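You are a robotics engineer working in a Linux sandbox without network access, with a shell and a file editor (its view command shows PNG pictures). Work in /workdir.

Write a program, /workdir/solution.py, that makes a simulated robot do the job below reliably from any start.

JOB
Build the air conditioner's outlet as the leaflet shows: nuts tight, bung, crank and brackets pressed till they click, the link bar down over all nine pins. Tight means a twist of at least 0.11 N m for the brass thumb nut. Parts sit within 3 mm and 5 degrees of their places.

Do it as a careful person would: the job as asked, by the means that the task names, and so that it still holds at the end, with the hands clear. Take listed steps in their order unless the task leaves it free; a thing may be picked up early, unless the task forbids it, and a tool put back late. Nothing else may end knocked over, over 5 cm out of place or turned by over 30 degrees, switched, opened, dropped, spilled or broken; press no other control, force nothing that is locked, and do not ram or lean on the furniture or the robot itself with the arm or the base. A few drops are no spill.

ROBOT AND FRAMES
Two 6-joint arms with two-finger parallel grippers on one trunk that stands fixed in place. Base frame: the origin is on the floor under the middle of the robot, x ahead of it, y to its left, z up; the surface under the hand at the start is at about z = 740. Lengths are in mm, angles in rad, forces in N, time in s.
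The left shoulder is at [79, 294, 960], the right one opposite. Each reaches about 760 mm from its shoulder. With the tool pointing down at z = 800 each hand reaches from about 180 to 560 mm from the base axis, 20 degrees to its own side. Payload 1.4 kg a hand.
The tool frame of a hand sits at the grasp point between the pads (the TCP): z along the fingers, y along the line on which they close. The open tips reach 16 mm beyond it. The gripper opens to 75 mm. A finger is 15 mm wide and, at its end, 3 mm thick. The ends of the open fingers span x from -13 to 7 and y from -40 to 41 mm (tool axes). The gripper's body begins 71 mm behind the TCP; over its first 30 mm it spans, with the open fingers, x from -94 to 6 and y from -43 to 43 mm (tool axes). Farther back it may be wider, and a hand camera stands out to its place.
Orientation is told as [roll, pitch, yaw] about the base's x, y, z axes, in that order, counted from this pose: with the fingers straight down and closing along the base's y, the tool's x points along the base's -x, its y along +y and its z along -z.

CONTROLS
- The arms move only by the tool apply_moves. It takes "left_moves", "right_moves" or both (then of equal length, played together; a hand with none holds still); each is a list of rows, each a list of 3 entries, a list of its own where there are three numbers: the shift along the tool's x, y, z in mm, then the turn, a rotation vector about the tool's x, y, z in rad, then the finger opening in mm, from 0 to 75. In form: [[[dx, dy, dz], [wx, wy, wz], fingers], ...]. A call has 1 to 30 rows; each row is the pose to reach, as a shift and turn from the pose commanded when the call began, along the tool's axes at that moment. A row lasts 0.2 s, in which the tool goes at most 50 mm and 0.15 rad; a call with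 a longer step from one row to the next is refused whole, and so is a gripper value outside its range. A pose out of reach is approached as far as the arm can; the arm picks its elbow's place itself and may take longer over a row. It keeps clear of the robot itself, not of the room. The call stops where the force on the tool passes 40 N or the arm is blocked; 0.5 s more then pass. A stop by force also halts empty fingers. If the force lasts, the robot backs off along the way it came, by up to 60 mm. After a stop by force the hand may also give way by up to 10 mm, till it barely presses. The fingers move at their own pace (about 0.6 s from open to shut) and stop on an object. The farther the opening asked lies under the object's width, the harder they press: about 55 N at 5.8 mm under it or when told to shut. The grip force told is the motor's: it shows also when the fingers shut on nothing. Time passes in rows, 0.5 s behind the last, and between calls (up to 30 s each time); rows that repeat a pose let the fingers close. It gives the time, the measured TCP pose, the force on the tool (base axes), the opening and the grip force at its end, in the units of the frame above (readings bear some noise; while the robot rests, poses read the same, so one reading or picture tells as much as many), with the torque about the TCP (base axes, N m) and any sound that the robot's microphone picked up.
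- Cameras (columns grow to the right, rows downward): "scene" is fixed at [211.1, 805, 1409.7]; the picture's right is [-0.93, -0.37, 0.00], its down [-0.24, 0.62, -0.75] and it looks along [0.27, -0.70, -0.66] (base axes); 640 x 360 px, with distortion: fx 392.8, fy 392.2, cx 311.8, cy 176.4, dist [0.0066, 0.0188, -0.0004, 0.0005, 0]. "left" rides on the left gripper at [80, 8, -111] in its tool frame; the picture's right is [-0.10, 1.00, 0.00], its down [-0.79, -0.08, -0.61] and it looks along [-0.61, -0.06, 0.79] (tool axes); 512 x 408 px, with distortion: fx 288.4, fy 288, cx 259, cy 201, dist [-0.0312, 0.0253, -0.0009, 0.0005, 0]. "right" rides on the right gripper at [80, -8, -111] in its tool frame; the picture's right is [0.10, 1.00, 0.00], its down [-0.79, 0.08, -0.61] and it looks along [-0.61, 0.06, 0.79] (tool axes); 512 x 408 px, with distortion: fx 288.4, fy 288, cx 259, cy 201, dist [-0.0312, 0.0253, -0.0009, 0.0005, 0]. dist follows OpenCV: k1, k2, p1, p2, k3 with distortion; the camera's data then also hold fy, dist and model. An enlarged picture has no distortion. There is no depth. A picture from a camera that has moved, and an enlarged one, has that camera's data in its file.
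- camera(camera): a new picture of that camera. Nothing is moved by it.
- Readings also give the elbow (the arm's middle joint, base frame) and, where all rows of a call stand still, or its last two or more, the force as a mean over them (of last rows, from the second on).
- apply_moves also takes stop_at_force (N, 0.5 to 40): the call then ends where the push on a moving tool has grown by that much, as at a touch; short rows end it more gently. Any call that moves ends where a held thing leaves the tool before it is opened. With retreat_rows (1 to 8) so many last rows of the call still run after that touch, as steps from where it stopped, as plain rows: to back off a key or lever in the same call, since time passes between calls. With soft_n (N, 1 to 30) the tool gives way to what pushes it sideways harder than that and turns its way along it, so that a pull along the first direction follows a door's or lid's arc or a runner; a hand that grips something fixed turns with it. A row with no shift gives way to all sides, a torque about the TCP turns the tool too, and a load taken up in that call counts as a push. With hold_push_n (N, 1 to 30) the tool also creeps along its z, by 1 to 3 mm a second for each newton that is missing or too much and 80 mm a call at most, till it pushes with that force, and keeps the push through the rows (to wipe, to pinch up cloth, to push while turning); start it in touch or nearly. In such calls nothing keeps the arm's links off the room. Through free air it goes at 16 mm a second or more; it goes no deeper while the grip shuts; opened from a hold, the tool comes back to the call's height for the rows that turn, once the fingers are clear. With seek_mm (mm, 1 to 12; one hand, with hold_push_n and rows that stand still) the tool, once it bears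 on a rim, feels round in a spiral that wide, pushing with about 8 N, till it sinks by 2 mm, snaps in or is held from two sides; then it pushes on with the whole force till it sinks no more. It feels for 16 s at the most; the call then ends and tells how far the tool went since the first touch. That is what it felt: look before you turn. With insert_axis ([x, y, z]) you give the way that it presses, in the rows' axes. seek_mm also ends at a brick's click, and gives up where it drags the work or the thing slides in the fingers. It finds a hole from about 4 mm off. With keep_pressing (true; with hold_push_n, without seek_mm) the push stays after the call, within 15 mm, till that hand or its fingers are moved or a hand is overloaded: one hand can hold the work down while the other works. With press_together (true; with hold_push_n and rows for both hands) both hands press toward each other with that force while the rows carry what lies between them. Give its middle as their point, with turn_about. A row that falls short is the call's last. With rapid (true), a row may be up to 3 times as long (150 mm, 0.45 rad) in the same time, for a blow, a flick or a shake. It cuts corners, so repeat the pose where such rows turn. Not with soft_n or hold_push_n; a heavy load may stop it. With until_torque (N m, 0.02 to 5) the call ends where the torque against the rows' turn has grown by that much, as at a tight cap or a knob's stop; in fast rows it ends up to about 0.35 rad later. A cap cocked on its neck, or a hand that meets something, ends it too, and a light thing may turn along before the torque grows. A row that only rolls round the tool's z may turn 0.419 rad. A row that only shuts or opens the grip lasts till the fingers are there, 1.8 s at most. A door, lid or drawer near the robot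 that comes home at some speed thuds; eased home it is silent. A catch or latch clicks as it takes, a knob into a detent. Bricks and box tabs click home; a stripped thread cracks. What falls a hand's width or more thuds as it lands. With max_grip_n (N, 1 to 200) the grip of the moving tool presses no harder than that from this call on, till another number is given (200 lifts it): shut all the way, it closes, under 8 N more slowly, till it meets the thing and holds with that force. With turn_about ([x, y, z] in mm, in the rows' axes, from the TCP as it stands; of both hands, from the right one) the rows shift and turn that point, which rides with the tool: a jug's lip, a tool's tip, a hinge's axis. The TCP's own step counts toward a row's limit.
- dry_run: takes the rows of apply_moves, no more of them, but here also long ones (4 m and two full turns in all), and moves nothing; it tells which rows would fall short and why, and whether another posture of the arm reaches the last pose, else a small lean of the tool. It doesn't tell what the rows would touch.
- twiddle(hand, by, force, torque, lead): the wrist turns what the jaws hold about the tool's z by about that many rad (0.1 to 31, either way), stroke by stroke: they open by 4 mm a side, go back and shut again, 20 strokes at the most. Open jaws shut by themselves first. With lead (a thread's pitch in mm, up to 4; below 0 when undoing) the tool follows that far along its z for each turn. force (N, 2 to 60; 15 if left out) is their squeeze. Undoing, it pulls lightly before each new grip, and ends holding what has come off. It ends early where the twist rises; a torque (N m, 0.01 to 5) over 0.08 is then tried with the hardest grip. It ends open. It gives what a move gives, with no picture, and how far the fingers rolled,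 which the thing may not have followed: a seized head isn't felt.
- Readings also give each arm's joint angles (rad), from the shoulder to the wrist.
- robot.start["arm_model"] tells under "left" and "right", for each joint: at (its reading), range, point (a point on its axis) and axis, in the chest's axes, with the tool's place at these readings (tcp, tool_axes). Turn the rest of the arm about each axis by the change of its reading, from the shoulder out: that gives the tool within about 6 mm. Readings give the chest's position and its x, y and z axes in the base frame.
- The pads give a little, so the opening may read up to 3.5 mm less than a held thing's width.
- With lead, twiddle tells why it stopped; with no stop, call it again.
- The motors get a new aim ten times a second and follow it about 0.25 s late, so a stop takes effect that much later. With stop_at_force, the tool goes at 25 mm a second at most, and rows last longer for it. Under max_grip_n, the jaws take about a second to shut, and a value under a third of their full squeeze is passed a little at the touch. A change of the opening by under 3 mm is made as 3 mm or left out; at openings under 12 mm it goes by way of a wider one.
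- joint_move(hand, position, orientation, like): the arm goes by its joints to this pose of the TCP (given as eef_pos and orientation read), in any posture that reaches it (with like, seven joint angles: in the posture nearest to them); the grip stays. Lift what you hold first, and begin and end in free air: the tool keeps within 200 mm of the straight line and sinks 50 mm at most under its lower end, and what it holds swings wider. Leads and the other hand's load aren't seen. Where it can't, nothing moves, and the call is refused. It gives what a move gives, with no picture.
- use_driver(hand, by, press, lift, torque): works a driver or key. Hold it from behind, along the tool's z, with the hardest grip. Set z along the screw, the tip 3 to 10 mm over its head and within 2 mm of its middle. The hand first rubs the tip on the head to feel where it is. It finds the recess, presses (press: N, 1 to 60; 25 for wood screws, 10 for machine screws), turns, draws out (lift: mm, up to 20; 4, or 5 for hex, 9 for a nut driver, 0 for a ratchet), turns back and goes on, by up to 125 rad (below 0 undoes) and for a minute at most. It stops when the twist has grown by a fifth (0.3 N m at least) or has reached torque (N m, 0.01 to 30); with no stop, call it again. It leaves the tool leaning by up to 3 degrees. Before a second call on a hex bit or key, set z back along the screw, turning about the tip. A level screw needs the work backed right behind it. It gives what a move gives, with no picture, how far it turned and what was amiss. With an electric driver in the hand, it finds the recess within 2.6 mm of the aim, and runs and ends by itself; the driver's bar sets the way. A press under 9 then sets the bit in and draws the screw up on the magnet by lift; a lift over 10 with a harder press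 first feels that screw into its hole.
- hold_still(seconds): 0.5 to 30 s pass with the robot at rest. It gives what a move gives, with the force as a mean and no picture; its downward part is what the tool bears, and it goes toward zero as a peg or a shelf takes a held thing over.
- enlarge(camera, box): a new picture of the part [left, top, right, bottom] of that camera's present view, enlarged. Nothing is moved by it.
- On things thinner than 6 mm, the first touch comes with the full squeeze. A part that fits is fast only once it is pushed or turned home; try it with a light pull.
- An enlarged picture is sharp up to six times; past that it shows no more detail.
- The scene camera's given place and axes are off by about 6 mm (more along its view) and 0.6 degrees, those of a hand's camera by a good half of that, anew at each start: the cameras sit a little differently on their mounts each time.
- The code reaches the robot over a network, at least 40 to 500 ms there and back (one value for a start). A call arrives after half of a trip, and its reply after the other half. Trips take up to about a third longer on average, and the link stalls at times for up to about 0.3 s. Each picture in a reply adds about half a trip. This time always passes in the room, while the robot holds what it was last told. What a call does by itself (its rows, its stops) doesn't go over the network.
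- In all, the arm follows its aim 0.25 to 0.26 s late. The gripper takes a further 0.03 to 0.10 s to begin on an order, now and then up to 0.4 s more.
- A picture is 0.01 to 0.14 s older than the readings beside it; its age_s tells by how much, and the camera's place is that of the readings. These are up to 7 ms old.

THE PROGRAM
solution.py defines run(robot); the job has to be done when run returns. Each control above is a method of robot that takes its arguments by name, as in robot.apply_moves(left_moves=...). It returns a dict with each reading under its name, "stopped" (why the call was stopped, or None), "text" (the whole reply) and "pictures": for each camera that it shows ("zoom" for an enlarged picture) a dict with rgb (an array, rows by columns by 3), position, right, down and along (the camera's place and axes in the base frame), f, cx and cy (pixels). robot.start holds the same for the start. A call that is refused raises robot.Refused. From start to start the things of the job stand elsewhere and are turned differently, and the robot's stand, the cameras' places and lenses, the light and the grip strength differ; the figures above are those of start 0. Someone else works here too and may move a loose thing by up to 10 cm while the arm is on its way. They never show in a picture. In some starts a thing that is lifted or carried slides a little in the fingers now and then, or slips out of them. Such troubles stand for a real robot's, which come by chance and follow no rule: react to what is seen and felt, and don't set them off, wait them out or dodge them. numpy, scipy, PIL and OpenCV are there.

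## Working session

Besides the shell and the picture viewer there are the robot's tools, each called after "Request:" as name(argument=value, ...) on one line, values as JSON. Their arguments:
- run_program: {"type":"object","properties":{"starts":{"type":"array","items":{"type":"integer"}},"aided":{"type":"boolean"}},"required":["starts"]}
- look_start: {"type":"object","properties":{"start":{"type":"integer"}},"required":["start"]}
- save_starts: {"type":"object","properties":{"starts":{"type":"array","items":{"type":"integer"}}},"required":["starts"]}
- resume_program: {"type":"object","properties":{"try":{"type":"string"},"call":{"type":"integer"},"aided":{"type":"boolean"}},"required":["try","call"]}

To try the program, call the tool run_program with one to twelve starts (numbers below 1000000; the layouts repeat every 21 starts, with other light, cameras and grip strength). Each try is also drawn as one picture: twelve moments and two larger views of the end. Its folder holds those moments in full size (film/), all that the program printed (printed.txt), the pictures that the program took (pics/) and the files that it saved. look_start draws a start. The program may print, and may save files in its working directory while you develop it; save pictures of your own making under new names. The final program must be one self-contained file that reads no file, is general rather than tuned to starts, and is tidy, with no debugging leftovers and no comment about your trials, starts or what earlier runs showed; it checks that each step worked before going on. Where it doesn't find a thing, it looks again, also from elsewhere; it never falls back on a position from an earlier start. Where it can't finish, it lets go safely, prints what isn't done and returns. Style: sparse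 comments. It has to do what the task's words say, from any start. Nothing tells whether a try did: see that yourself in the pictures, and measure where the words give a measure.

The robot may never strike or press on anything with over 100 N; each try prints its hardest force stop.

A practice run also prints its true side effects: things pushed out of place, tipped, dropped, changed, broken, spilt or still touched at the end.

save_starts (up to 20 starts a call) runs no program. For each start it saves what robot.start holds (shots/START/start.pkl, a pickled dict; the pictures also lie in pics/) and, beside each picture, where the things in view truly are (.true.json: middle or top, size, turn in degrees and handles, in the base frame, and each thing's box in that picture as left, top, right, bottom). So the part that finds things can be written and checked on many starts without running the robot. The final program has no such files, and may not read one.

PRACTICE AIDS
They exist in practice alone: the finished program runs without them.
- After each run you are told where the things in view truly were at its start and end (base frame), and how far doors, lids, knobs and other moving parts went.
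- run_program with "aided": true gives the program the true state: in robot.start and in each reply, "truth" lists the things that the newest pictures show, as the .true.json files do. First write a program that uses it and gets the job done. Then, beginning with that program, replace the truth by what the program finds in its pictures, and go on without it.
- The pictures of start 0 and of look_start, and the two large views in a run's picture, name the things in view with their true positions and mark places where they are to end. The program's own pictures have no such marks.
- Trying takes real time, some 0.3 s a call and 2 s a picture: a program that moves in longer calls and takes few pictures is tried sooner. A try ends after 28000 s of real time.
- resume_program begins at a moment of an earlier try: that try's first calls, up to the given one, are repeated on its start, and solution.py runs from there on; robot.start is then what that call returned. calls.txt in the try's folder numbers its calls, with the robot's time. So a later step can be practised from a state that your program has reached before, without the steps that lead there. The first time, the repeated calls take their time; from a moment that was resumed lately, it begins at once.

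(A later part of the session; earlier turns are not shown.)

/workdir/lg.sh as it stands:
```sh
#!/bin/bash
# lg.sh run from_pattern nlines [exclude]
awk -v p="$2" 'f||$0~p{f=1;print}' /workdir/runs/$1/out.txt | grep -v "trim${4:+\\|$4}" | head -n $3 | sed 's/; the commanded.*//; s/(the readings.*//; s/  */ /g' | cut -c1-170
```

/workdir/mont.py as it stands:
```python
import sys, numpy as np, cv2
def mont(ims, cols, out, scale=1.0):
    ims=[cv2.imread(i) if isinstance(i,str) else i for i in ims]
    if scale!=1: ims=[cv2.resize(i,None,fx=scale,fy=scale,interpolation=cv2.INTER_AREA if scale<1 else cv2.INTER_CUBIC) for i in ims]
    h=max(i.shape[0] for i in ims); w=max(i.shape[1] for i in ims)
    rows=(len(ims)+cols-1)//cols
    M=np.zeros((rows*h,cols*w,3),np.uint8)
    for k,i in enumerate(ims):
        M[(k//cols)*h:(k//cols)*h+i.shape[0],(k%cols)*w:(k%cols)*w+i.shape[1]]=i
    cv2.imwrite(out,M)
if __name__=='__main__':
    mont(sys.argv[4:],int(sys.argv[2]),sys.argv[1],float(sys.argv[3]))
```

View /workdir/v/a.jpg

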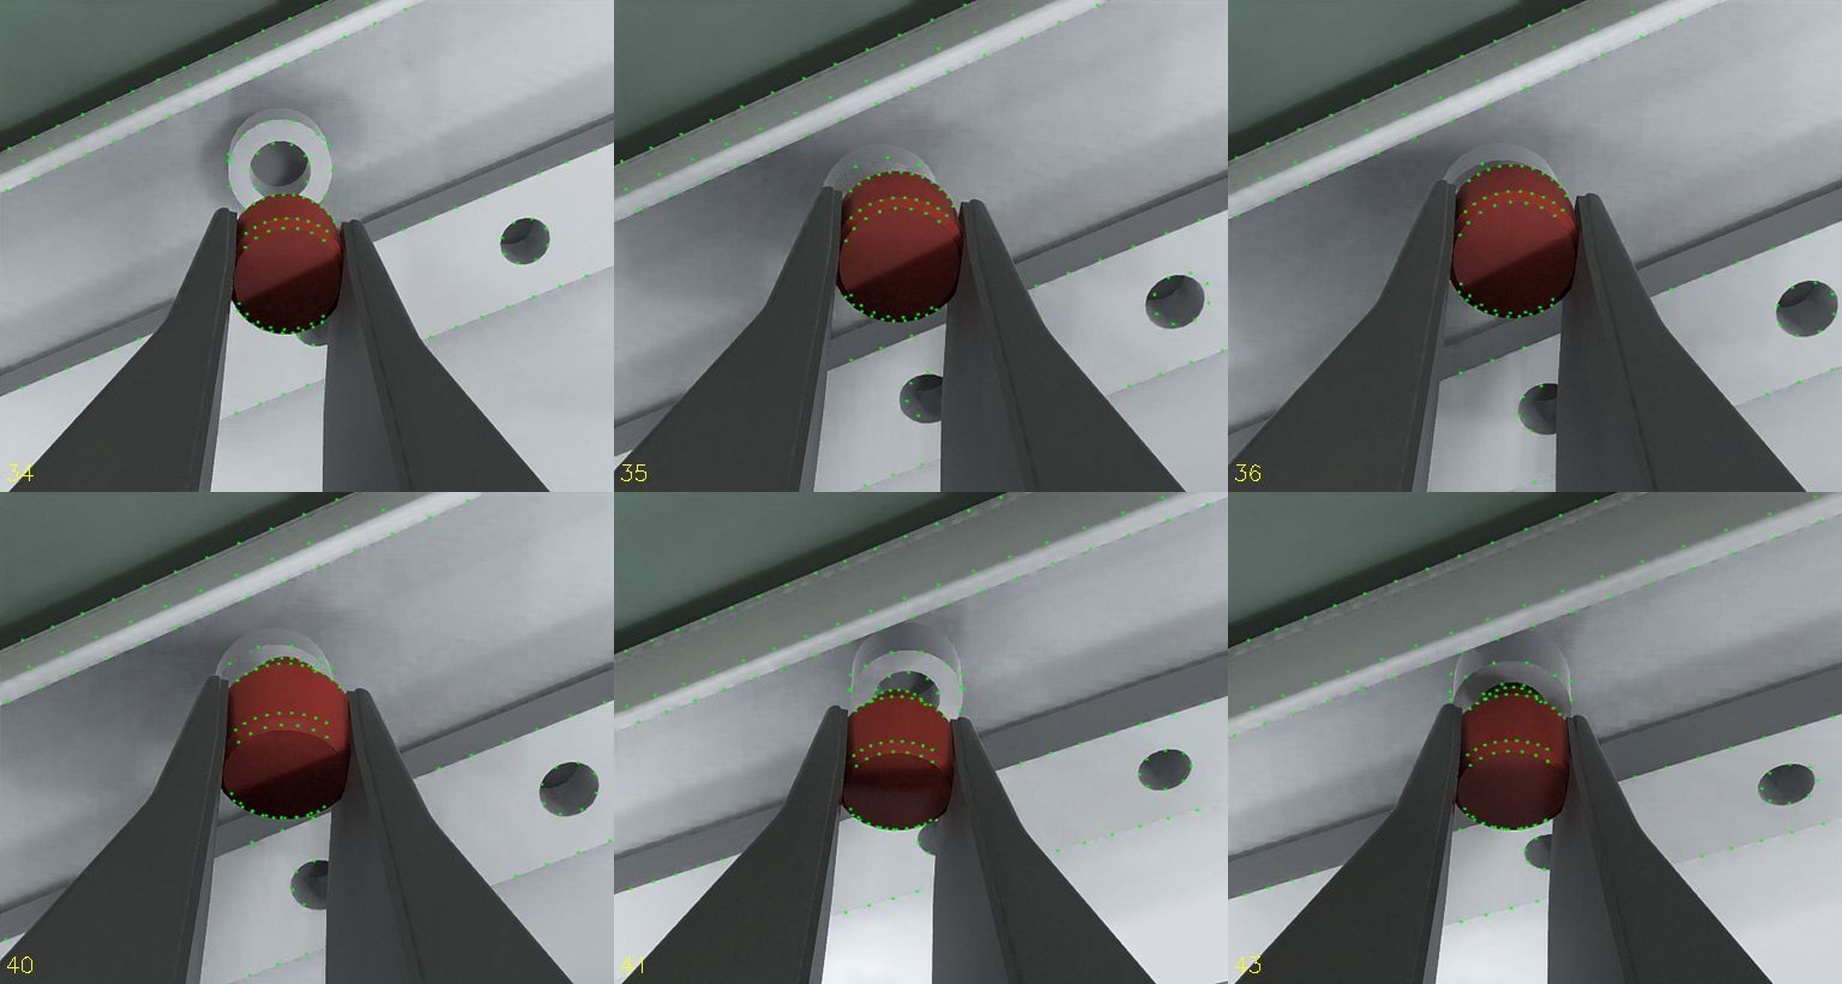

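```bash
cd /workdir; cat src/parts.py
```

```text
# ---------------------------------------------------------------- what the things look like

ACROSS = rot_z(math.pi / 2) @ rot_x(math.pi / 2)
RAIL_Y, RAIL_TOP = 13.0, 15.0
VANE_X = [-185.0 + 40 * i for i in range(8)]
STUD_X = (132.0, 184.0)
MOTOR_X = 158.0
DRAIN = (-20.0, 42.0)
SOCKETS = ((-195.0, -39.0), (195.0, -39.0))
MOTOR_HOLE = (45.0, 0.0)
BAR_HOLES = [-171.5 + 40 * i for i in range(8)] + [171.5]
VANE_NESTS = [(x, y) for x in (-120, -40, 40, 120) for y in (-22, 22)]


def base_shape():
    solids = [block(-205, 205, -63, 63.3, 3.9, 4.2), block(-205, 111.9, 2, 24, 4.2, RAIL_TOP),
              block(-205, 111.7, 60.2, 63.35, 4.2, 22.4), rod(9.1, 4.2, 13.1, DRAIN)]
    holes = [level(circle(4.3, 16, (x, RAIL_Y)), RAIL_TOP) for x in VANE_X] + [level(circle(5.2, 20, DRAIN), 13.1)]
    for x, y in SOCKETS:
        solids.append(block(x - 9, x + 9, y - 15.9, y + 15.9, 4.2, 15, 2))
        holes.append(level(oblong(x - 4.3, x + 4.3, y - 10.3, y + 10.3), 15))
    for x in STUD_X:
        solids += [rod(5.9, 4.2, 22, (x, RAIL_Y)), turned([(2.55, 22), (2.55, 37), (2.0, 37.9)], (x, RAIL_Y))]
    return Shape(solids, holes, 2.5)


def vane_shape():
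    blade = np.array([[21.3, 12.1], [21.3, 55.6], [1.9, 55.6], [-22.8, 43.7], [-24.85, 39.5], [-24.85, 19.2],
                      [-19.9, 12.1]])
    return Shape([turned([(2.7, 0), (3.88, 1.3), (3.88, 9.85)]), rod(9, 9.85, 11.85), moved(ACROSS, slab(blade, -1.24, 1.24)),
                  rod(4.6, 52.4, 55.8, (0, 17)), turned([(2.18, 55.8), (2.18, 64.1), (0.5, 67)], (0, 17))], step=1.2)


def crank_shape():
    return Shape([rod(6.5, 0, 35), block(-4.7, 4.7, 0, 21.6, 29.2, 34.99, 4),
                  turned([(2.2, 35), (2.2, 43), (0.6, 46)], (0, 17))], step=1)


def bracket_shape():
    tenon = [level(oblong(d - 4, 4 - d, d - 10, 10 - d), z) for d, z in ((1.35, 0), (0, 1.3), (0, 10.25))]
    prongs = [[level(oblong(d - 5.9, 5.9 - d, y + d - 4.8, y + 4.8 - d), z) for d, z in ((0, 22.2), (0, 32.9), (2.1, 35))]
              for y in (10.2, -10.2)]
    return Shape([tenon, block(-5.9, 5.9, -15, 15, 10.25, 22.2)] + prongs, step=1)


def motor_shape():
    round_end, square_end = oblong(-33, 33, -7, 7, 6), oblong(-33, 33, -7, 7, 3.5)
    plate = np.vstack([round_end[:5], square_end[5:15], round_end[15:]])
    return Shape([turned([(13.3, 0), (14.1, 1.1), (14.1, 19.4)]), slab(plate, 19.0, 19.4),
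                  turned([(2.41, 19.4), (2.41, 30.6), (1.9, 31.1)])],
                 [level(circle(3.17, 16, (x, 0)), 19.4) for x in (-26, 26)], step=1)


def bung_shape():
    return Shape([turned([(3.9, 0), (4.95, 1.1), (4.95, 7.5)]), turned([(8.5, 7.5), (8.5, 17.6), (7.5, 18.6)])], step=1)


def nut_shape():
    return Shape([rod(6.3, 0, 4.75), turned([(9.92, 4.75), (9.92, 13.05), (9.2, 14)])], [level(circle(2.8, 16), 14)], step=1)


def bar_shape():
    blocks = [block(x - 11.7, x + 11.7, -6.9, 6.9, 4.9, 10.6) for x in (-111.5, -31.5, 48.5)]
    return Shape([block(-180, 180, -7, 7, 0, 4.9, 3.5)] + blocks,
                 [level(circle(2.93, 16, (x, 0)), 4.9) for x in BAR_HOLES])


def louvre_shape():
    y = np.linspace(1, -1, 9)
    section = np.vstack([np.column_stack([21 * y, 1.1 + 7.5 * (1 - y * y)]), [[-21, 0], [21, 0]]])
    return Shape([moved(ACROSS, slab(section, -186, 186)), block(186, 203, -5, 5, 0, 6), block(-203, -186, -5, 5, 0, 6)])


def rack_shape():
    return Shape([block(-150, 150, -62, 62, 0, 7.5)] + [block(x - 2.5, x + 2.5, -60, 60, 7.5, 18) for x in (-120, 120)],
                 step=4)


def vane_block_shape():
    return Shape([block(-150, 150, -45, 45, 0, 15)], [level(circle(4.4, 16, p), 15) for p in VANE_NESTS], step=3)


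def parts_block_shape():
    holes = [circle(5.5, 16, (-115, 25)), circle(14.8, 24, MOTOR_HOLE)]
    holes += [oblong(104.5, 125.5, y - 4.5, y + 4.5) for y in (-25, 25)]
    return Shape([block(-150, 150, -52, 52, 0, 15, 2.5), rod(2.4, 15, 25, (-115, -25))],
                 [level(h, 15) for h in holes], step=3, well=level(holes[1], 15))


def finger_solids(opening):
    """Each finger as tip, middle and root, in the tool's axes."""
    solids = []
    for side in (1, -1):
        def ring(z, x0, x1, y0, y1):
            return level(oblong(x0, x1, *sorted(side * (opening / 2 + 0.14 + y) for y in (y0, y1))), z)
        knee, middle = ring(-11.4, -26.2, 6.8, 0, 7.5), ring(-33, -49.1, 7.3, 2.6, 16)
        solids += [[knee, ring(15, -6.3, 7, 0, 2.7), ring(16, -3.1, 5.6, 0, 2.4)], [middle, knee],
                   [ring(-54, -84, 7.5, 4, 25), middle]]
    return solids


def gripper_solids(opening):
    reach = max(opening / 2 + 28, 44)
    return finger_solids(opening) + [block(-96, 8, -reach, reach, -72, -52), block(-96, 8, -46, 46, -92, -72)]


def leaflet_shape():
    return Shape([moved(rot_x(-29 * DEG), block(-210, 210, 0, 1, 0, 297))], step=8)


BEAM = Shape([block(-80, 165, y, y + 43, 793, 853) for y in range(-430, 430, 43)], step=500)
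MAT, DARK, PALE, WOOD, BRASS, ORANGE, RED, BLUE = range(1, 9)


class Kind:
    """A sort of thing. ups are the directions in it that can point up when it is at rest, propped those that
    can while it leans on something, turn is the angle after which it looks the same (0: round), and blur and
    scale_blur tell how far one picture's fit may be off (mm and degrees; share of the distance)."""

    def __init__(self, name, shape, colour, count=1, ups=((0, 0, 1),), turn=360, dark=0, propped=(),
                 blur=(0.1, 0.1, 0.1, 0.7, 0.7, 0.5), scale_blur=0.006):
        self.name, self.shape, self.colour, self.count, self.turn = name, shape, colour, count, turn
        self.blur, self.scale_blur, self.dark = vec(*blur), scale_blur, dark
        self.low, self.high = shape.corners.min(0), shape.corners.max(0)
        self.middle, self.radius = (self.low + self.high) / 2, np.linalg.norm(self.high - self.low) / 2
        self.rests = [self.rest(up) for up in ups]
        self.leanings = [self.set_down(turn(a * DEG) @ pose(R=rest[:3, :3]))
                         for rest in self.rests for turn in (rot_x, rot_y) for a in (-25, 25)]
        self.leanings += [self.rest(up) for up in propped]

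    def rest(self, up):
        return self.set_down(pose(R=Rotation.align_vectors([UP], [unit(vec(*up))])[0].as_matrix()))

    def set_down(self, R):
        """The pose with that turn in which it rests over the origin."""
        return shift(*-apply(R, self.middle)[:2], -apply(R, self.shape.corners)[:, 2].min()) @ R


LARGE = dict(blur=(0.12, 0.12, 0.12, 0.06, 0.06, 0.03), scale_blur=0.001)
LONG = dict(blur=(0.1, 0.1, 0.1, 0.15, 0.15, 0.03), scale_blur=0.001)
ROUGH = dict(blur=(0.5, 0.5, 0.5, 0.2, 0.2, 0.2))
ANY_WAY = ((0, 0, 1), (1, 0, 0), (0, 0, -1))
BASE = Kind('base', base_shape(), PALE, **LARGE)
LEAFLET = Kind('leaflet', leaflet_shape(), PALE, blur=(3, 3, 3, 1, 1, 1), scale_blur=0.02)
RACK = Kind('rack', rack_shape(), WOOD, turn=180, **ROUGH)
VANE_BLOCK = Kind('vane block', vane_block_shape(), WOOD, turn=180, blur=(0.2, 0.2, 0.2, 0.1, 0.1, 0.1), scale_blur=0.003)
PARTS_BLOCK = Kind('parts block', parts_block_shape(), WOOD, **ROUGH)
BAR = Kind('link bar', bar_shape(), BLUE, **LONG)
LOUVRE = Kind('louvre', louvre_shape(), PALE, turn=180, **LONG)
BUNG = Kind('bung', bung_shape(), RED, ups=ANY_WAY + ((0.88, 0, 0.48),), turn=0)
MOTOR = Kind('motor', motor_shape(), PALE)
NUT = Kind('nut', nut_shape(), BRASS, 2, ANY_WAY + ((0.8, 0, 0.6),), turn=0)
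CRANK = Kind('crank', crank_shape(), ORANGE,
             ups=[(0, 0, 1)] + [(math.sin(a * DEG), math.cos(a * DEG), 0) for a in (96, -96, 60, -60, 30, -30, 0)] +
             [(0, -0.89, 0.46), (0, 0.42, -0.89)])
VANE = Kind('vane', vane_shape(), DARK, 8, ((0, 0, 1), (0.98, 0.13, -0.15), (-0.98, 0.13, -0.15)), dark=1,
            propped=[(x, y, 0) for x in (-0.6, 0, 0.6) for y in (-1, 1)])
BRACKET = Kind('bracket', bracket_shape(), PALE, 2, ANY_WAY + ((0, 1, 0),), turn=180)
SMALL = (BUNG, NUT, CRANK, BRACKET, MOTOR, VANE)
CLICKING = (BUNG, CRANK, BRACKET)
KINDS = SMALL + (BASE, LEAFLET, RACK, VANE_BLOCK, PARTS_BLOCK, BAR, LOUVRE)
BOARDS = {BASE: 4.2, RACK: 7.5, VANE_BLOCK: 15.0, PARTS_BLOCK: 15.0}
# Places in a board at which parts rest at another height: x, y, radius and that height.
HOLLOWS = {BASE: [(x, RAIL_Y, 12, RAIL_TOP) for x in VANE_X] + [(x, RAIL_Y, 6, 28.3) for x in STUD_X] +
                 [(MOTOR_X, RAIL_Y, 12, 28.0), (*DRAIN, 5, 9.5)] + [(x, y, 10, 7.5) for x, y in SOCKETS],
           VANE_BLOCK: [(x, y, 6, 5.0) for x, y in VANE_NESTS],
           PARTS_BLOCK: [(-115, 25, 7, 7.5), (*MOTOR_HOLE, 15, 4.0), (115, 25, 10, 4.7), (115, -25, 10, 4.7)]}


class Thing:
    def __init__(self, kind, T=None, seat=None):
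        self.kind, self.T, self.seat, self.worth = kind, T, seat, 0.0
        self.held = self.lodged = self.fast = False

    def middle(self):
        return apply(self.T, self.kind.middle)


# The leaflet's steps: the part, its places on the base, and how far it goes in from the first touch.
STEPS = ((BUNG, [shift(*DRAIN, 5.6)], 7.5),
         (MOTOR, [shift(MOTOR_X, RAIL_Y, 3.9)], 15.8),
         (NUT, [shift(x, RAIL_Y, 23.3) for x in STUD_X], 14.6),
         (CRANK, [shift(MOTOR_X, RAIL_Y, 25.6)], 9.3),
         (VANE, [shift(x, RAIL_Y, 5) for x in VANE_X[3::-1]], 10.0),
         (VANE, [shift(x, RAIL_Y, 5) for x in VANE_X[:3:-1]], 10.0),
         (BAR, [shift(-13.5, RAIL_Y + 17, 60.8)], 11.2),
         (BRACKET, [shift(x, y, 4.7) for x, y in SOCKETS], 10.3),
         (LOUVRE, [shift(0, SOCKETS[0][1], 26.9)], 12.8))
Task = collections.namedtuple('Task', 'kind seat entry')
TASKS = [Task(kind, seat, entry) for kind, seats, entry in STEPS for seat in seats]
```

```bash
cd /workdir; grep -n "FIT\|PRINT\|carry" runs/028_start68/out.txt | cut -c1-170 | head -30; ./lg.sh 028_start68 'FIT crank' 90 'misfit'
```

```text
54:  98 c51 FIT bung [-20.   42.    5.6] cpu49
59: 138 c55  carry bung left w17.0 cost5.4 from [202.1 -93.4 766.1] y180 t0 to [540.9  77.3 771.3] y-96 t0 base
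102: 193 c93 FITTED bung base [499.4  58.6 739.8] y-95 t0
103: 193 c93 FIT motor [158.   13.    3.9] cpu54
109: 206 c98  carry motor right w28.1 cost2.8 from [ 294.5 -326.7  763.5] y-129 t0 to [ 497.5 -100.9  767.1] y105 t0 base
140: 245 c121 FITTED motor base [500.4  61.9 739.8] y-96 t0
141: 245 c121 FIT nut [132.   13.   23.3] cpu60
145: 253 c125  carry nut right w19.8 cost2.8 from [ 586.1 -258.7  762.3] y-75 t0 to [499.3 -71.7 785.4] y99 t0 base
287: 638 c289 FITTED nut base [497.   57.  739.8] y-96 t0
288: 638 c289 FIT nut [184.   13.   23.3] cpu72
293: 643 c292  carry nut right w19.8 cost2.8 from [ 433.  -313.5  762.3] y75 t0 to [ 491.  -128.4  785.3] y99 t0 base
424: 998 c443 FITTED nut base [497.6  55.5 739.8] y-96 t0
425: 998 c443 FIT crank [158.   13.   25.6] cpu83
436:1008 c449  carry crank right w12.9 cost10.2 from [ 359.7 -262.2  773.7] y118 t45 to [ 386.4 -274.8  779.9] y114 t45 table
458:1053 c471  carry crank right w13.0 cost2.5 from [ 383.7 -263.1  792.6] y-151 t0 to [ 492.4 -103.1  802.8] y173 t0 base
499:1100 c505 FITTED crank base [498.4  56.  739.7] y-97 t0
500:1100 c505 FIT vane [-65.  13.   5.] cpu95
508:1125 c513  carry vane left w2.5 cost3.1 from [498.9 366.8 791.5] y-179 t10 to [502.9 122.4 791.1] y174 t10 base
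561:1258 c563 PRINT again: the base does not lie as it did
565:1264 c567  carry vane left w2.5 cost3.2 from [513.5 185.8 795. ] y-123 t20 to [511.4 121.5 794.7] y174 t20 base
596:1313 c592 FITTED vane base [485.5  31.7 739.7] y-96 t0
597:1313 c592 FIT vane [-105.   13.    5.] cpu175
602:1327 c596  carry vane left w2.5 cost3.7 from [239.6 260.  794.3] y-168 t10 to [502.  135.5 799. ] y174 t10 base
734:1565 c694 PRINT again: the vane does not go in
739:1571 c698  carry vane left w2.5 cost3.2 from [292.5 293.3 795.1] y87 t20 to [504.2 135.3 794.6] y174 t20 base
830:1749 c769 FITTED vane base [472.3 -88.1 739.9] y-96 t0
831:1749 c769 FIT vane [-145.   13.    5.] cpu286
835:1764 c773  carry vane left w2.5 cost3.1 from [292.5 451.3 786.4] y-136 t10 to [485.9  56.3 791.3] y174 t10 base
866:1808 c796 FITTED vane base [473.  -87.6 739.9] y-96 t0
867:1808 c796 FIT vane [-185.   13.    5.] cpu301
 998 c443 FIT crank [158. 13. 25.6] cpu83
 998 c444 v148 see base 0.99/177 s0 [-0. 0. 0.1 0. 0. 0. ] 
 998 c445 v149 see base 0.96/220 s1 [ 0.2 0. -0.1 -0. 0.1 -0.1] 
 998 c445 v149 see motor 0.74/43 s1 [-0.5 0.7 0.7 1. -0.2 2.1] 
 998 c445 measure motor [157.7 12.8 4.9] [-0.3 -0.2 2.3] ray [5.1 2.2 8.3] base [498. 55.5] -96.4
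1008 c448 v150 see base 0.96/78 s1 [-0.1 -1.1 -0.8 -0.1 0.1 -0.2] 
1008 c448 v150 see parts block 1.00/125 s2 [ 0. -0.1 1.2 -0.1 -0.1 -0.2] 
1008 c449 v151 see crank 0.94/114 s1 [-0.1 -0. 2.1 0.2 -0.8 0. ] 
1008 c449 examine crank True [ 371.6 -283.9 761.8] y30 t90 w1.49
1008 c449 carry crank right w12.9 cost10.2 from [ 359.7 -262.2 773.7] y118 t45 to [ 386.4 -274.8 779.9] y114 t45 table
1018 c451 v152 see crank 0.99/97 s5 [-0.5 2.4 -0.6 0.7 -0.6 0.2] 
1021 c453 v153 see crank 0.86/96 s1 [-0. 0.6 0.1 0.3 -0.2 0.1] 
1024 c455 v154 see crank 0.82/110 s3 [-0.5 0.8 0.3 0.8 -0.9 -0.1] 
1030 c459 v155 held crank 0.77/93 s2 [ 1.2 -0.1 -2.3 0.1 0.2 -0. ] 
1030 c459 picked inhand [ 0.4 0. -0.8 -0.4 0.2 0.1]
1030 c459 place w 11.9 56.1
1037 c462 v156 held crank 0.82/83 s1 [ 0.5 -0.1 -0.6 0.1 0.4 -0. ] 
1037 c462 at [-0.1 0.5 25.9] [ 0. -0.2 0.1] F [-1.8 0.2 0.3]
1040 c464 v157 held crank 0.74/83 s0 [ 0.3 -0.1 -0.4 0.1 0.2 0. ] 
1040 c464 at [0.7 0.2 8.5] [ 0.1 -0.1 0.1] F [-2.4 0.7 1.1]
1044 c465 placed F [-1. 0.4 1.9]
1044 c465 release w 11.9
1053 c470 v158 see base 0.98/97 s1 [-0.4 -1. -0.8 -0.1 0. -0. ] 
1053 c470 v158 see parts block 1.00/125 s1 [-0.3 -0.1 1.1 -0. -0. -0.1] 
1053 c471 v159 see crank 0.97/93 s2 [-0.1 -0. 2.8 -0.1 -0.1 0.1] 
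1053 c471 examine crank True [ 383.8 -263.1 755.1] y-61 t0 w1.48
1053 c471 carry crank right w13.0 cost2.5 from [ 383.7 -263.1 792.6] y-151 t0 to [ 492.4 -103.1 802.8] y173 t0 base
1058 c473 v160 see crank 0.93/80 s1 [-0.3 0. 0.3 0.1 -0. -0.5] 
1061 c475 v161 see crank 0.97/81 s0 [-0. 0.2 0.3 0.1 -0.1 -0.1] 
1065 c477 v162 see crank 0.91/105 s0 [ 0.1 -0.3 0.1 0. -0.1 0.1] 
1070 c481 v163 held crank 0.91/50 s1 [ 1. -0.1 -1.4 -0. 0.1 -0.6] 
1070 c481 picked inhand [ 0. -0. -0.5 0. 0.1 -0.6]
1070 c481 place w 11.3 56.2
1075 c484 v164 see base 0.98/183 s1 [ 0.5 0.7 -0.5 -0.1 0. -0.1] 
1075 c485 v165 see base 0.99/113 s1 [ 0. 0.1 0.3 0. 0.1 -0.1] 
1075 c485 v165 held crank 0.96/34 s0 [ 0. -0. -0. -0.1 0. -0.3] 
1075 c485 at [-0.1 -1.2 35.1] [0.1 0.1 0.4] F [-4.1 -2. -0.2]
1079 c487 v166 see base 0.98/106 s0 [-0.1 -0.1 0.1 0. 0. -0. ] 
1079 c487 v166 held crank 0.98/37 s0 [ 0.2 0. -0.1 -0.1 0.2 -0.1] 
1079 c487 at [ 0.3 -0.2 12.4] [0.1 0.1 0.3] F [-0.1 0.3 0.5]
1082 c489 v167 see base 0.96/101 s0 [-0.3 -0.2 0.1 0.1 0. -0. ] 
1082 c489 v167 held crank 0.93/38 s0 [ 0. -0. -0.1 -0. -0.1 -0. ] 
1082 c489 at [ 0. -0.3 3.6] [0.1 0.1 0.2] F [-1.3 0.1 2.6]
1085 c491 ! r F [9.5 3.8 3.3] M [-0.03, 0.04, 0.0] z803.4 w 11.3
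1086 c492 ! r F [6.3 3.2 9.9] M [-0.03, 0.05, 0.0] z802.0 w 11.3
1088 c493 ! r F [-5.1 -1.7 11.1] M [0.01, 0.0, 0.06] z801.2 w 11.3
1088 c494 ! r F [ 3.4 0.5 16.8] M [-0.05, 0.09, 0.03] z800.5 w 11.3
1090 c495 ! r F [-3.2 -2.6 18.1] M [-0.03, 0.04, 0.0] z799.8 w 11.3
1090 c496 ! r F [-2.8 -0.4 21. ] M [-0.05, 0.05, 0.0] z798.9 w 11.3
1092 c497 ! r F [-1.8 0.3 23.7] M [-0.06, 0.11, 0.01] z797.5 w 11.3 heard: snap
1093 c498 ! r F [-5.3 -2.1 12.2] M [-0.06, 0.09, 0.03] z799.6 w 11.3
1094 c499 ! r F [6.4 1.9 7.4] M [-0.14, 0.08, -0.08] z801.5 w 11.3
1095 c500 ! r F [2.4 0.2 5. ] M [-0.09, 0.1, -0.01] z802.0 w 11.3
1096 c501 ! r F [-8.5 -3.5 1.3] M [-0.08, -0.08, -0.01] z801.9 w 11.3
1096 c501 placed F [-8.5 -3.5 1.3]
1096 c501 release w 11.3
1100 c504 v168 see base 0.98/178 s0 [-0. 0.2 0. -0. -0. 0. ] 
1100 c505 v169 see base 0.98/102 s2 [ 0. 0.1 0.4 0. 0. -0.1] 
1100 c505 v169 see crank 0.88/79 s0 [-0.4 -0.2 1.1 -0.3 -0.2 -1.1] 
1100 c505 measure crank [158. 12.7 26.3] [ 0.2 -0.2 -1.1] ray [-0.1 -4.1 9.1] base [498.4 56. ] -96.6
1100 c505 FITTED crank base [498.4 56. 739.7] y-97 t0
1100 c505 FIT vane [-65. 13. 5.] cpu95
1118 c509 v170 see base 0.99/142 s20 [ 0.5 4.8 -1.9 0.2 0. 0.7] 
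1118 c510 v171 see vane 0.78/116 s1 [-0.1 -0. 1.4 0.3 0. -0. ] 
1118 c510 examine vane True [513.3 367. 745.1] y-89 t0 w1.06
1125 c513 v173 see vane 0.89/114 s1 [ 0.3 0.7 -0. 0.1 0.2 0.1] 
1125 c513 carry vane left w2.5 cost3.1 from [498.9 366.8 791.5] y-179 t10 to [502.9 122.4 791.1] y174 t10 base
1130 c515 v174 see vane 0.78/101 s0 [-0.2 0.4 0.1 0.4 -0. -0. ] 
1133 c517 v175 see vane 0.77/96 s1 [-0.1 0.3 0. 0.4 -0.1 0.1] 
1137 c519 v176 see vane 0.81/107 s1 [-0.2 -0. 0.1 0.2 -0.4 -0.2] 
1142 c523 v177 held vane 0.84/36 s0 [ 0.3 0.1 -0.7 -0. -0.6 -0.1] 
1142 c523 picked inhand [ 0.1 0. 0.1 -0. -0.4 0.1]
1142 c523 place w 1.7 55.4
1147 c526 v178 see base 0.32/260 s18 [-7.7 0.4 -0.2 -0. 0.2 0.4] BAD
1156 c529 v179 see base 0.43/236 s12 [-7.4 -0.2 -1. 0. 0.4 0.3] BAD
1166 c531 v180 see base 0.56/114 s14 [-7.6 0.5 -0.7 0. 0.3 0.2] BAD
1171 c533 v181 see base 0.37/198 s15 [-8.8 -0.5 -1.5 0. 0.5 -0.1] BAD
1177 c535 v182 see base 0.25/149 s10 [-6.6 0.4 -1.7 0.1 0.4 -0.4] BAD
1188 c538 v183 see base 0.31/256 s11 [-7.7 1.1 -0.8 0.1 0.3 0.4] BAD
1196 c540 v184 see base 0.43/235 s8 [-7.4 -0.6 -0.5 0. 0.2 0.3] BAD
1205 c542 v185 see base 0.53/115 s10 [-8. 0.2 -0.8 0. 0.3 0.3] BAD
1210 c544 v186 see base 0.34/188 s9 [-8. -0.1 -1. 0. 0.3 0. ] BAD
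1217 c546 v187 see base 0.29/147 s8 [-7. 0.1 -1.2 0.1 0.3 -0.6] BAD
1217 c546 put_back
1217 c546 refuges [('[273.5 321.1 745.1] y-180 t0', 10, np.float64(2.7)), ('[392. 338.4 755.1] y180 t0', 0, np.float64(12.4))]
1217 c546 place w 1.7 56.4
1225 c549 v188 see vane block 0.06/132 s0 [-0.7 -0.6 0.1 -0. 0. -0.2] BAD
1233 c552 v189 see vane block 0.02/65 s0 [-0. -0.4 -0.1 -0. 0. -0. ] BAD
1233 c552 v189 see vane block 0.81/66 s1 [ 0.1 0. 0.9 0. -0.1 0. ] 
1244 c555 v190 see vane block 0.98/107 s3 [ 0.4 -3.1 0.5 0.1 -0. 0.1] 
```

```bash
cd /workdir; R=runs/028_start68; python mont.py v/a.jpg 4 0.75 $R/v170.jpg $R/v172.jpg $R/v177.jpg $R/v178.jpg $R/v179.jpg $R/v180.jpg $R/v188.jpg $R/v189.jpg; sed -n 565,640p $R/out.txt | grep -v "trim\|misfit" | sed 's/  */ /g' | cut -c1-150; cat $R/printed.txt | tail -30 | cut -c1-250
```

```text
1264 c567 carry vane left w2.5 cost3.2 from [513.5 185.8 795. ] y-123 t20 to [511.4 121.5 794.7] y174 t20 base
1271 c570 v196 see vane 0.81/111 s1 [ 0.6 -1.2 0.5 0.1 0.1 0.5] 
1274 c572 v197 see vane 0.80/92 s1 [-0.2 0.5 0. 0.1 0.2 0.3] 
1278 c574 v198 see vane 0.84/120 s1 [ 0.4 -0.7 0.5 0. -0. 0.2] 
1285 c579 v199 held vane 0.70/59 s0 [ 1.1 0.3 -1. -0.3 0.3 0.1] 
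1285 c579 picked inhand [-0. 0. -0.8 -0.1 0.4 0.1]
1285 c579 place w 1.7 56.0
1290 c582 v200 see base 0.61/182 s11 [-10.7 -25.5 -0.4 0. 0.1 0.5] 
1290 c583 v201 see base 0.75/173 s3 [ 0.3 -0. 0.4 -0. -0.1 0. ] 
1290 c583 v201 held vane 0.73/42 s0 [-0.1 -0. 0.2 0. -0.2 -0. ] 
1290 c583 at [10.6 26.4 34.7] [ 0.1 -0. -0.3] F [0.2 1.1 1.6]
1302 c585 v202 see base 0.71/159 s3 [-0.7 -0.5 0.1 0. -0.1 -0.1] 
1302 c585 v202 held vane 0.73/47 s0 [-0.1 -0. 0.2 0.1 -0.2 -0.1] 
1302 c585 at [ 0.1 -0.3 12.8] [ 0.1 -0.1 -0.2] F [ 1.4 -0.3 1.6]
1305 c587 v203 see base 0.73/153 s0 [ 0.1 -0. -0.3 0. -0.2 0.1] 
1305 c587 v203 held vane 0.76/49 s0 [ 0. -0. 0.1 0. 0.1 0. ] 
1305 c587 at [0.1 0.1 5.4] [-0. -0. -0.] F [0.2 0.9 0.8]
1309 c588 placed F [ 2.2 -0.5 0.3]
1309 c588 release w 1.7
1313 c591 v204 see base 0.60/175 s0 [ 0.1 -0.7 0.2 -0. -0.1 -0.1] 
1313 c592 v205 see base 0.72/161 s1 [-0.4 0.1 0. 0. -0. -0. ] 
1313 c592 v205 see vane 0.78/90 s0 [-0.4 0.1 0.5 0.3 0.5 0.8] 
1313 c592 measure vane [-65. 12.9 5.2] [-0.4 0.2 0.8] ray [-0. -6. 8.] base [485.5 31.7] -95.9
1313 c592 FITTED vane base [485.5 31.7 739.7] y-96 t0
1313 c592 FIT vane [-105. 13. 5.] cpu175
1327 c595 v206 see vane block 0.80/87 s8 [-1.3 3. 0.1 0.2 0.1 -0.3] 
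1327 c596 v207 see vane 0.89/121 s0 [ 0.2 -0.1 0.2 0.1 0.4 -0. ] 
1327 c596 examine vane True [246.9 261.6 740. ] y-78 t0 w1.36
1327 c596 carry vane left w2.5 cost3.7 from [239.6 260. 794.3] y-168 t10 to [502. 135.5 799. ] y174 t10 base
1333 c599 v208 see vane 0.68/106 s1 [-0.7 -0.5 0.6 0.1 0.1 0.1] 
1336 c601 v209 see vane 0.74/106 s1 [-0.3 0.6 0.3 0.1 0. 0.1] 
1340 c603 v210 see vane 0.77/119 s0 [ 0.2 0.3 0. 0.1 -0. 0.1] 
1348 c608 v211 held vane 0.76/56 s0 [ 0.6 -0. -0.7 0.1 -0.2 0.1] 
1348 c608 picked inhand [-0. 0. -0.6 0.2 -0.1 -0. ]
1348 c608 place w 1.7 56.1
1353 c611 v212 see base 0.65/141 s1 [ 1.7 -0. 0.3 0. -0.1 -0.1] 
1353 c612 v213 see base 0.55/153 s1 [ 0.1 0. 0.3 0. -0.1 0. ] BAD
1353 c612 v213 held vane 0.69/44 s0 [-0. -0. 0.1 0.1 -0.1 0. ] 
1353 c612 at [-1.6 -0.3 35.3] [ 0.1 0. -0. ] F [ 2.3 -1.4 0. ]
1360 c614 v214 see base 0.61/118 s2 [-0.6 0.8 -0.1 0.1 0. 0. ] 
1360 c614 v214 held vane 0.55/46 s0 [ 0.1 -0. -0.1 0.1 -0.1 -0.1] 
1360 c614 at [-0.3 0.1 13.5] [-0. -0. 0.1] F [ 0.8 -0.5 1. ]
1363 c616 v215 see base 0.61/114 s0 [-0.7 0.5 -0.6 0.1 0.3 -0. ] 
1363 c616 v215 held vane 0.52/46 s0 [ 0.1 0. -0.2 0.1 -0.1 -0.1] 
1363 c616 at [ 0.7 -0.6 9.3] [-0.2 -0.4 0.1] F [ 3. -1.7 8. ]
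1370 c619 v216 see base 0.63/130 s0 [ 0.1 -0.6 0.1 -0. -0. -0.1] 
1375 c621 v217 see base 0.60/123 s2 [ 0.1 0.9 -0.2 0. 0. 0.1] BAD
1375 c621 v217 held vane 0.53/46 s0 [ 0.1 -0. -0.1 0. -0. -0. ] 
1375 c621 at [ 1.1 -0.1 14.2] [-0.2 -0.3 0.1] F [-2.2 1. 0.6]
1384 c624 v218 see base 0.62/113 s1 [-0.3 1.2 -1. 0.1 0.2 0.1] 
1384 c624 v218 held vane 0.53/46 s0 [ 0. -0. -0. 0.1 -0.1 -0. ] 
1384 c624 at [ 1.4 -0.5 9.5] [-0.1 -0.2 0.1] F [-1.5 1.7 6.5]
1391 c627 v219 see base 0.62/134 s1 [ 0.6 0.8 -0.2 0. -0. 0.1] 
1396 c629 v220 see base 0.57/125 s2 [-0.6 0.4 -0.3 0.1 0.1 -0. ] BAD
1396 c629 v220 held vane 0.54/46 s0 [ 0.1 -0. -0.1 0.1 -0. -0.1] 
again: the vane does not go in
again: the vane does not go in
again: the vane does not sit in its place
again: the vane is not where it seemed to be
again: the vane is not where it seemed to be
again: the vane does not sit in its place
again: the vane is not where it seemed to be
again: the vane does not lie as it did
again: the vane does not lie as it did
again: no grip reaches the vane and its place
again: no grip reaches the vane and its place
again: the bracket does not lie as it did
again: the bracket is not where it seemed to be
again: the bracket does not lie as it did
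again: the bracket does not lie as it did
again: the bracket is not where it seemed to be
again: the bracket is not where it seemed to be
again: the bracket is not where it seemed to be
again: the bracket does not lie as it did
again: the bracket does not lie as it did
SKIPPED bracket
again: the bracket does not lie as it did
again: the bracket does not lie as it did
again: the fingers did not close on the bracket
again: the bracket does not lie as it did
again: the bracket is not where it seemed to be
again: the bracket does not lie as it did
again: the bracket is not where it seemed to be
again: the bracket does not lie as it did
TIME UP[ WARN:0@0.011] global loadsave.cpp:275 findDecoder imread_('runs/028_start68/v172.jpg'): can't open/read file: check file path/integrity
Traceback (most recent call last):
  File "/workdir/mont.py", line 12, in <module>
    mont(sys.argv[4:],int(sys.argv[2]),sys.argv[1],float(sys.argv[3]))
    ~~~~^^^^^^^^^^^^^^^^^^^^^^^^^^^^^^^^^^^^^^^^^^^^^^^^^^^^^^^^^^^^^^
  File "/workdir/mont.py", line 4, in mont
    if scale!=1: ims=[cv2.resize(i,None,fx=scale,fy=scale,interpolation=cv2.INTER_AREA if scale<1 else cv2.INTER_CUBIC) for i in ims]
                      ~~~~~~~~~~^^^^^^^^^^^^^^^^^^^^^^^^^^^^^^^^^^^^^^^^^^^^^^^^^^^^^^^^^^^^^^^^^^^^^^^^^^^^^^^^^^^^^^^
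cv2.error: OpenCV(4.12.0) /io/opencv/modules/imgproc/src/resize.cpp:4208: error: (-215:Assertion failed) !ssize.empty() in function 'resize'
```

View /workdir/v/a.jpg

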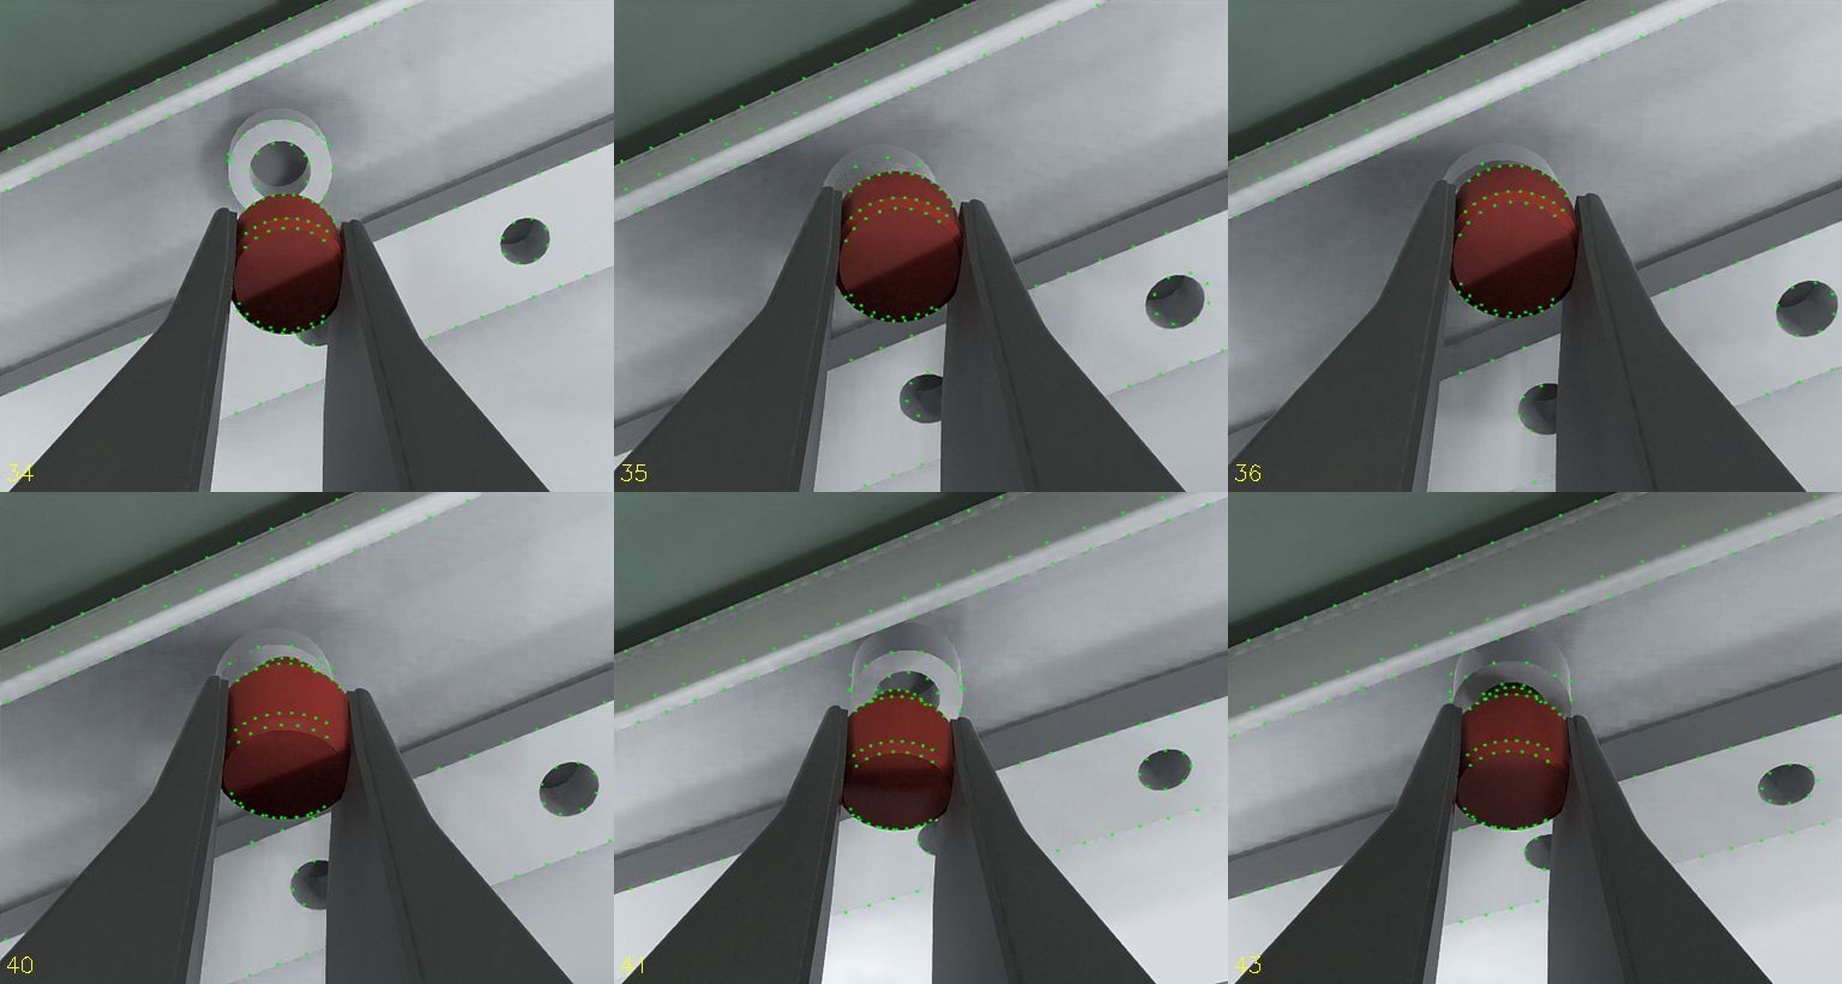

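```bash
cd /workdir; R=runs/028_start68; python mont.py v/a.jpg 4 0.75 $R/v170.jpg $R/v178.jpg $R/v179.jpg $R/v180.jpg $R/v181.jpg $R/v188.jpg $R/v189.jpg $R/v200.jpg $R/v204.jpg $R/v212.jpg $R/v216.jpg $R/v219.jpg
```

```text
(no output)
```

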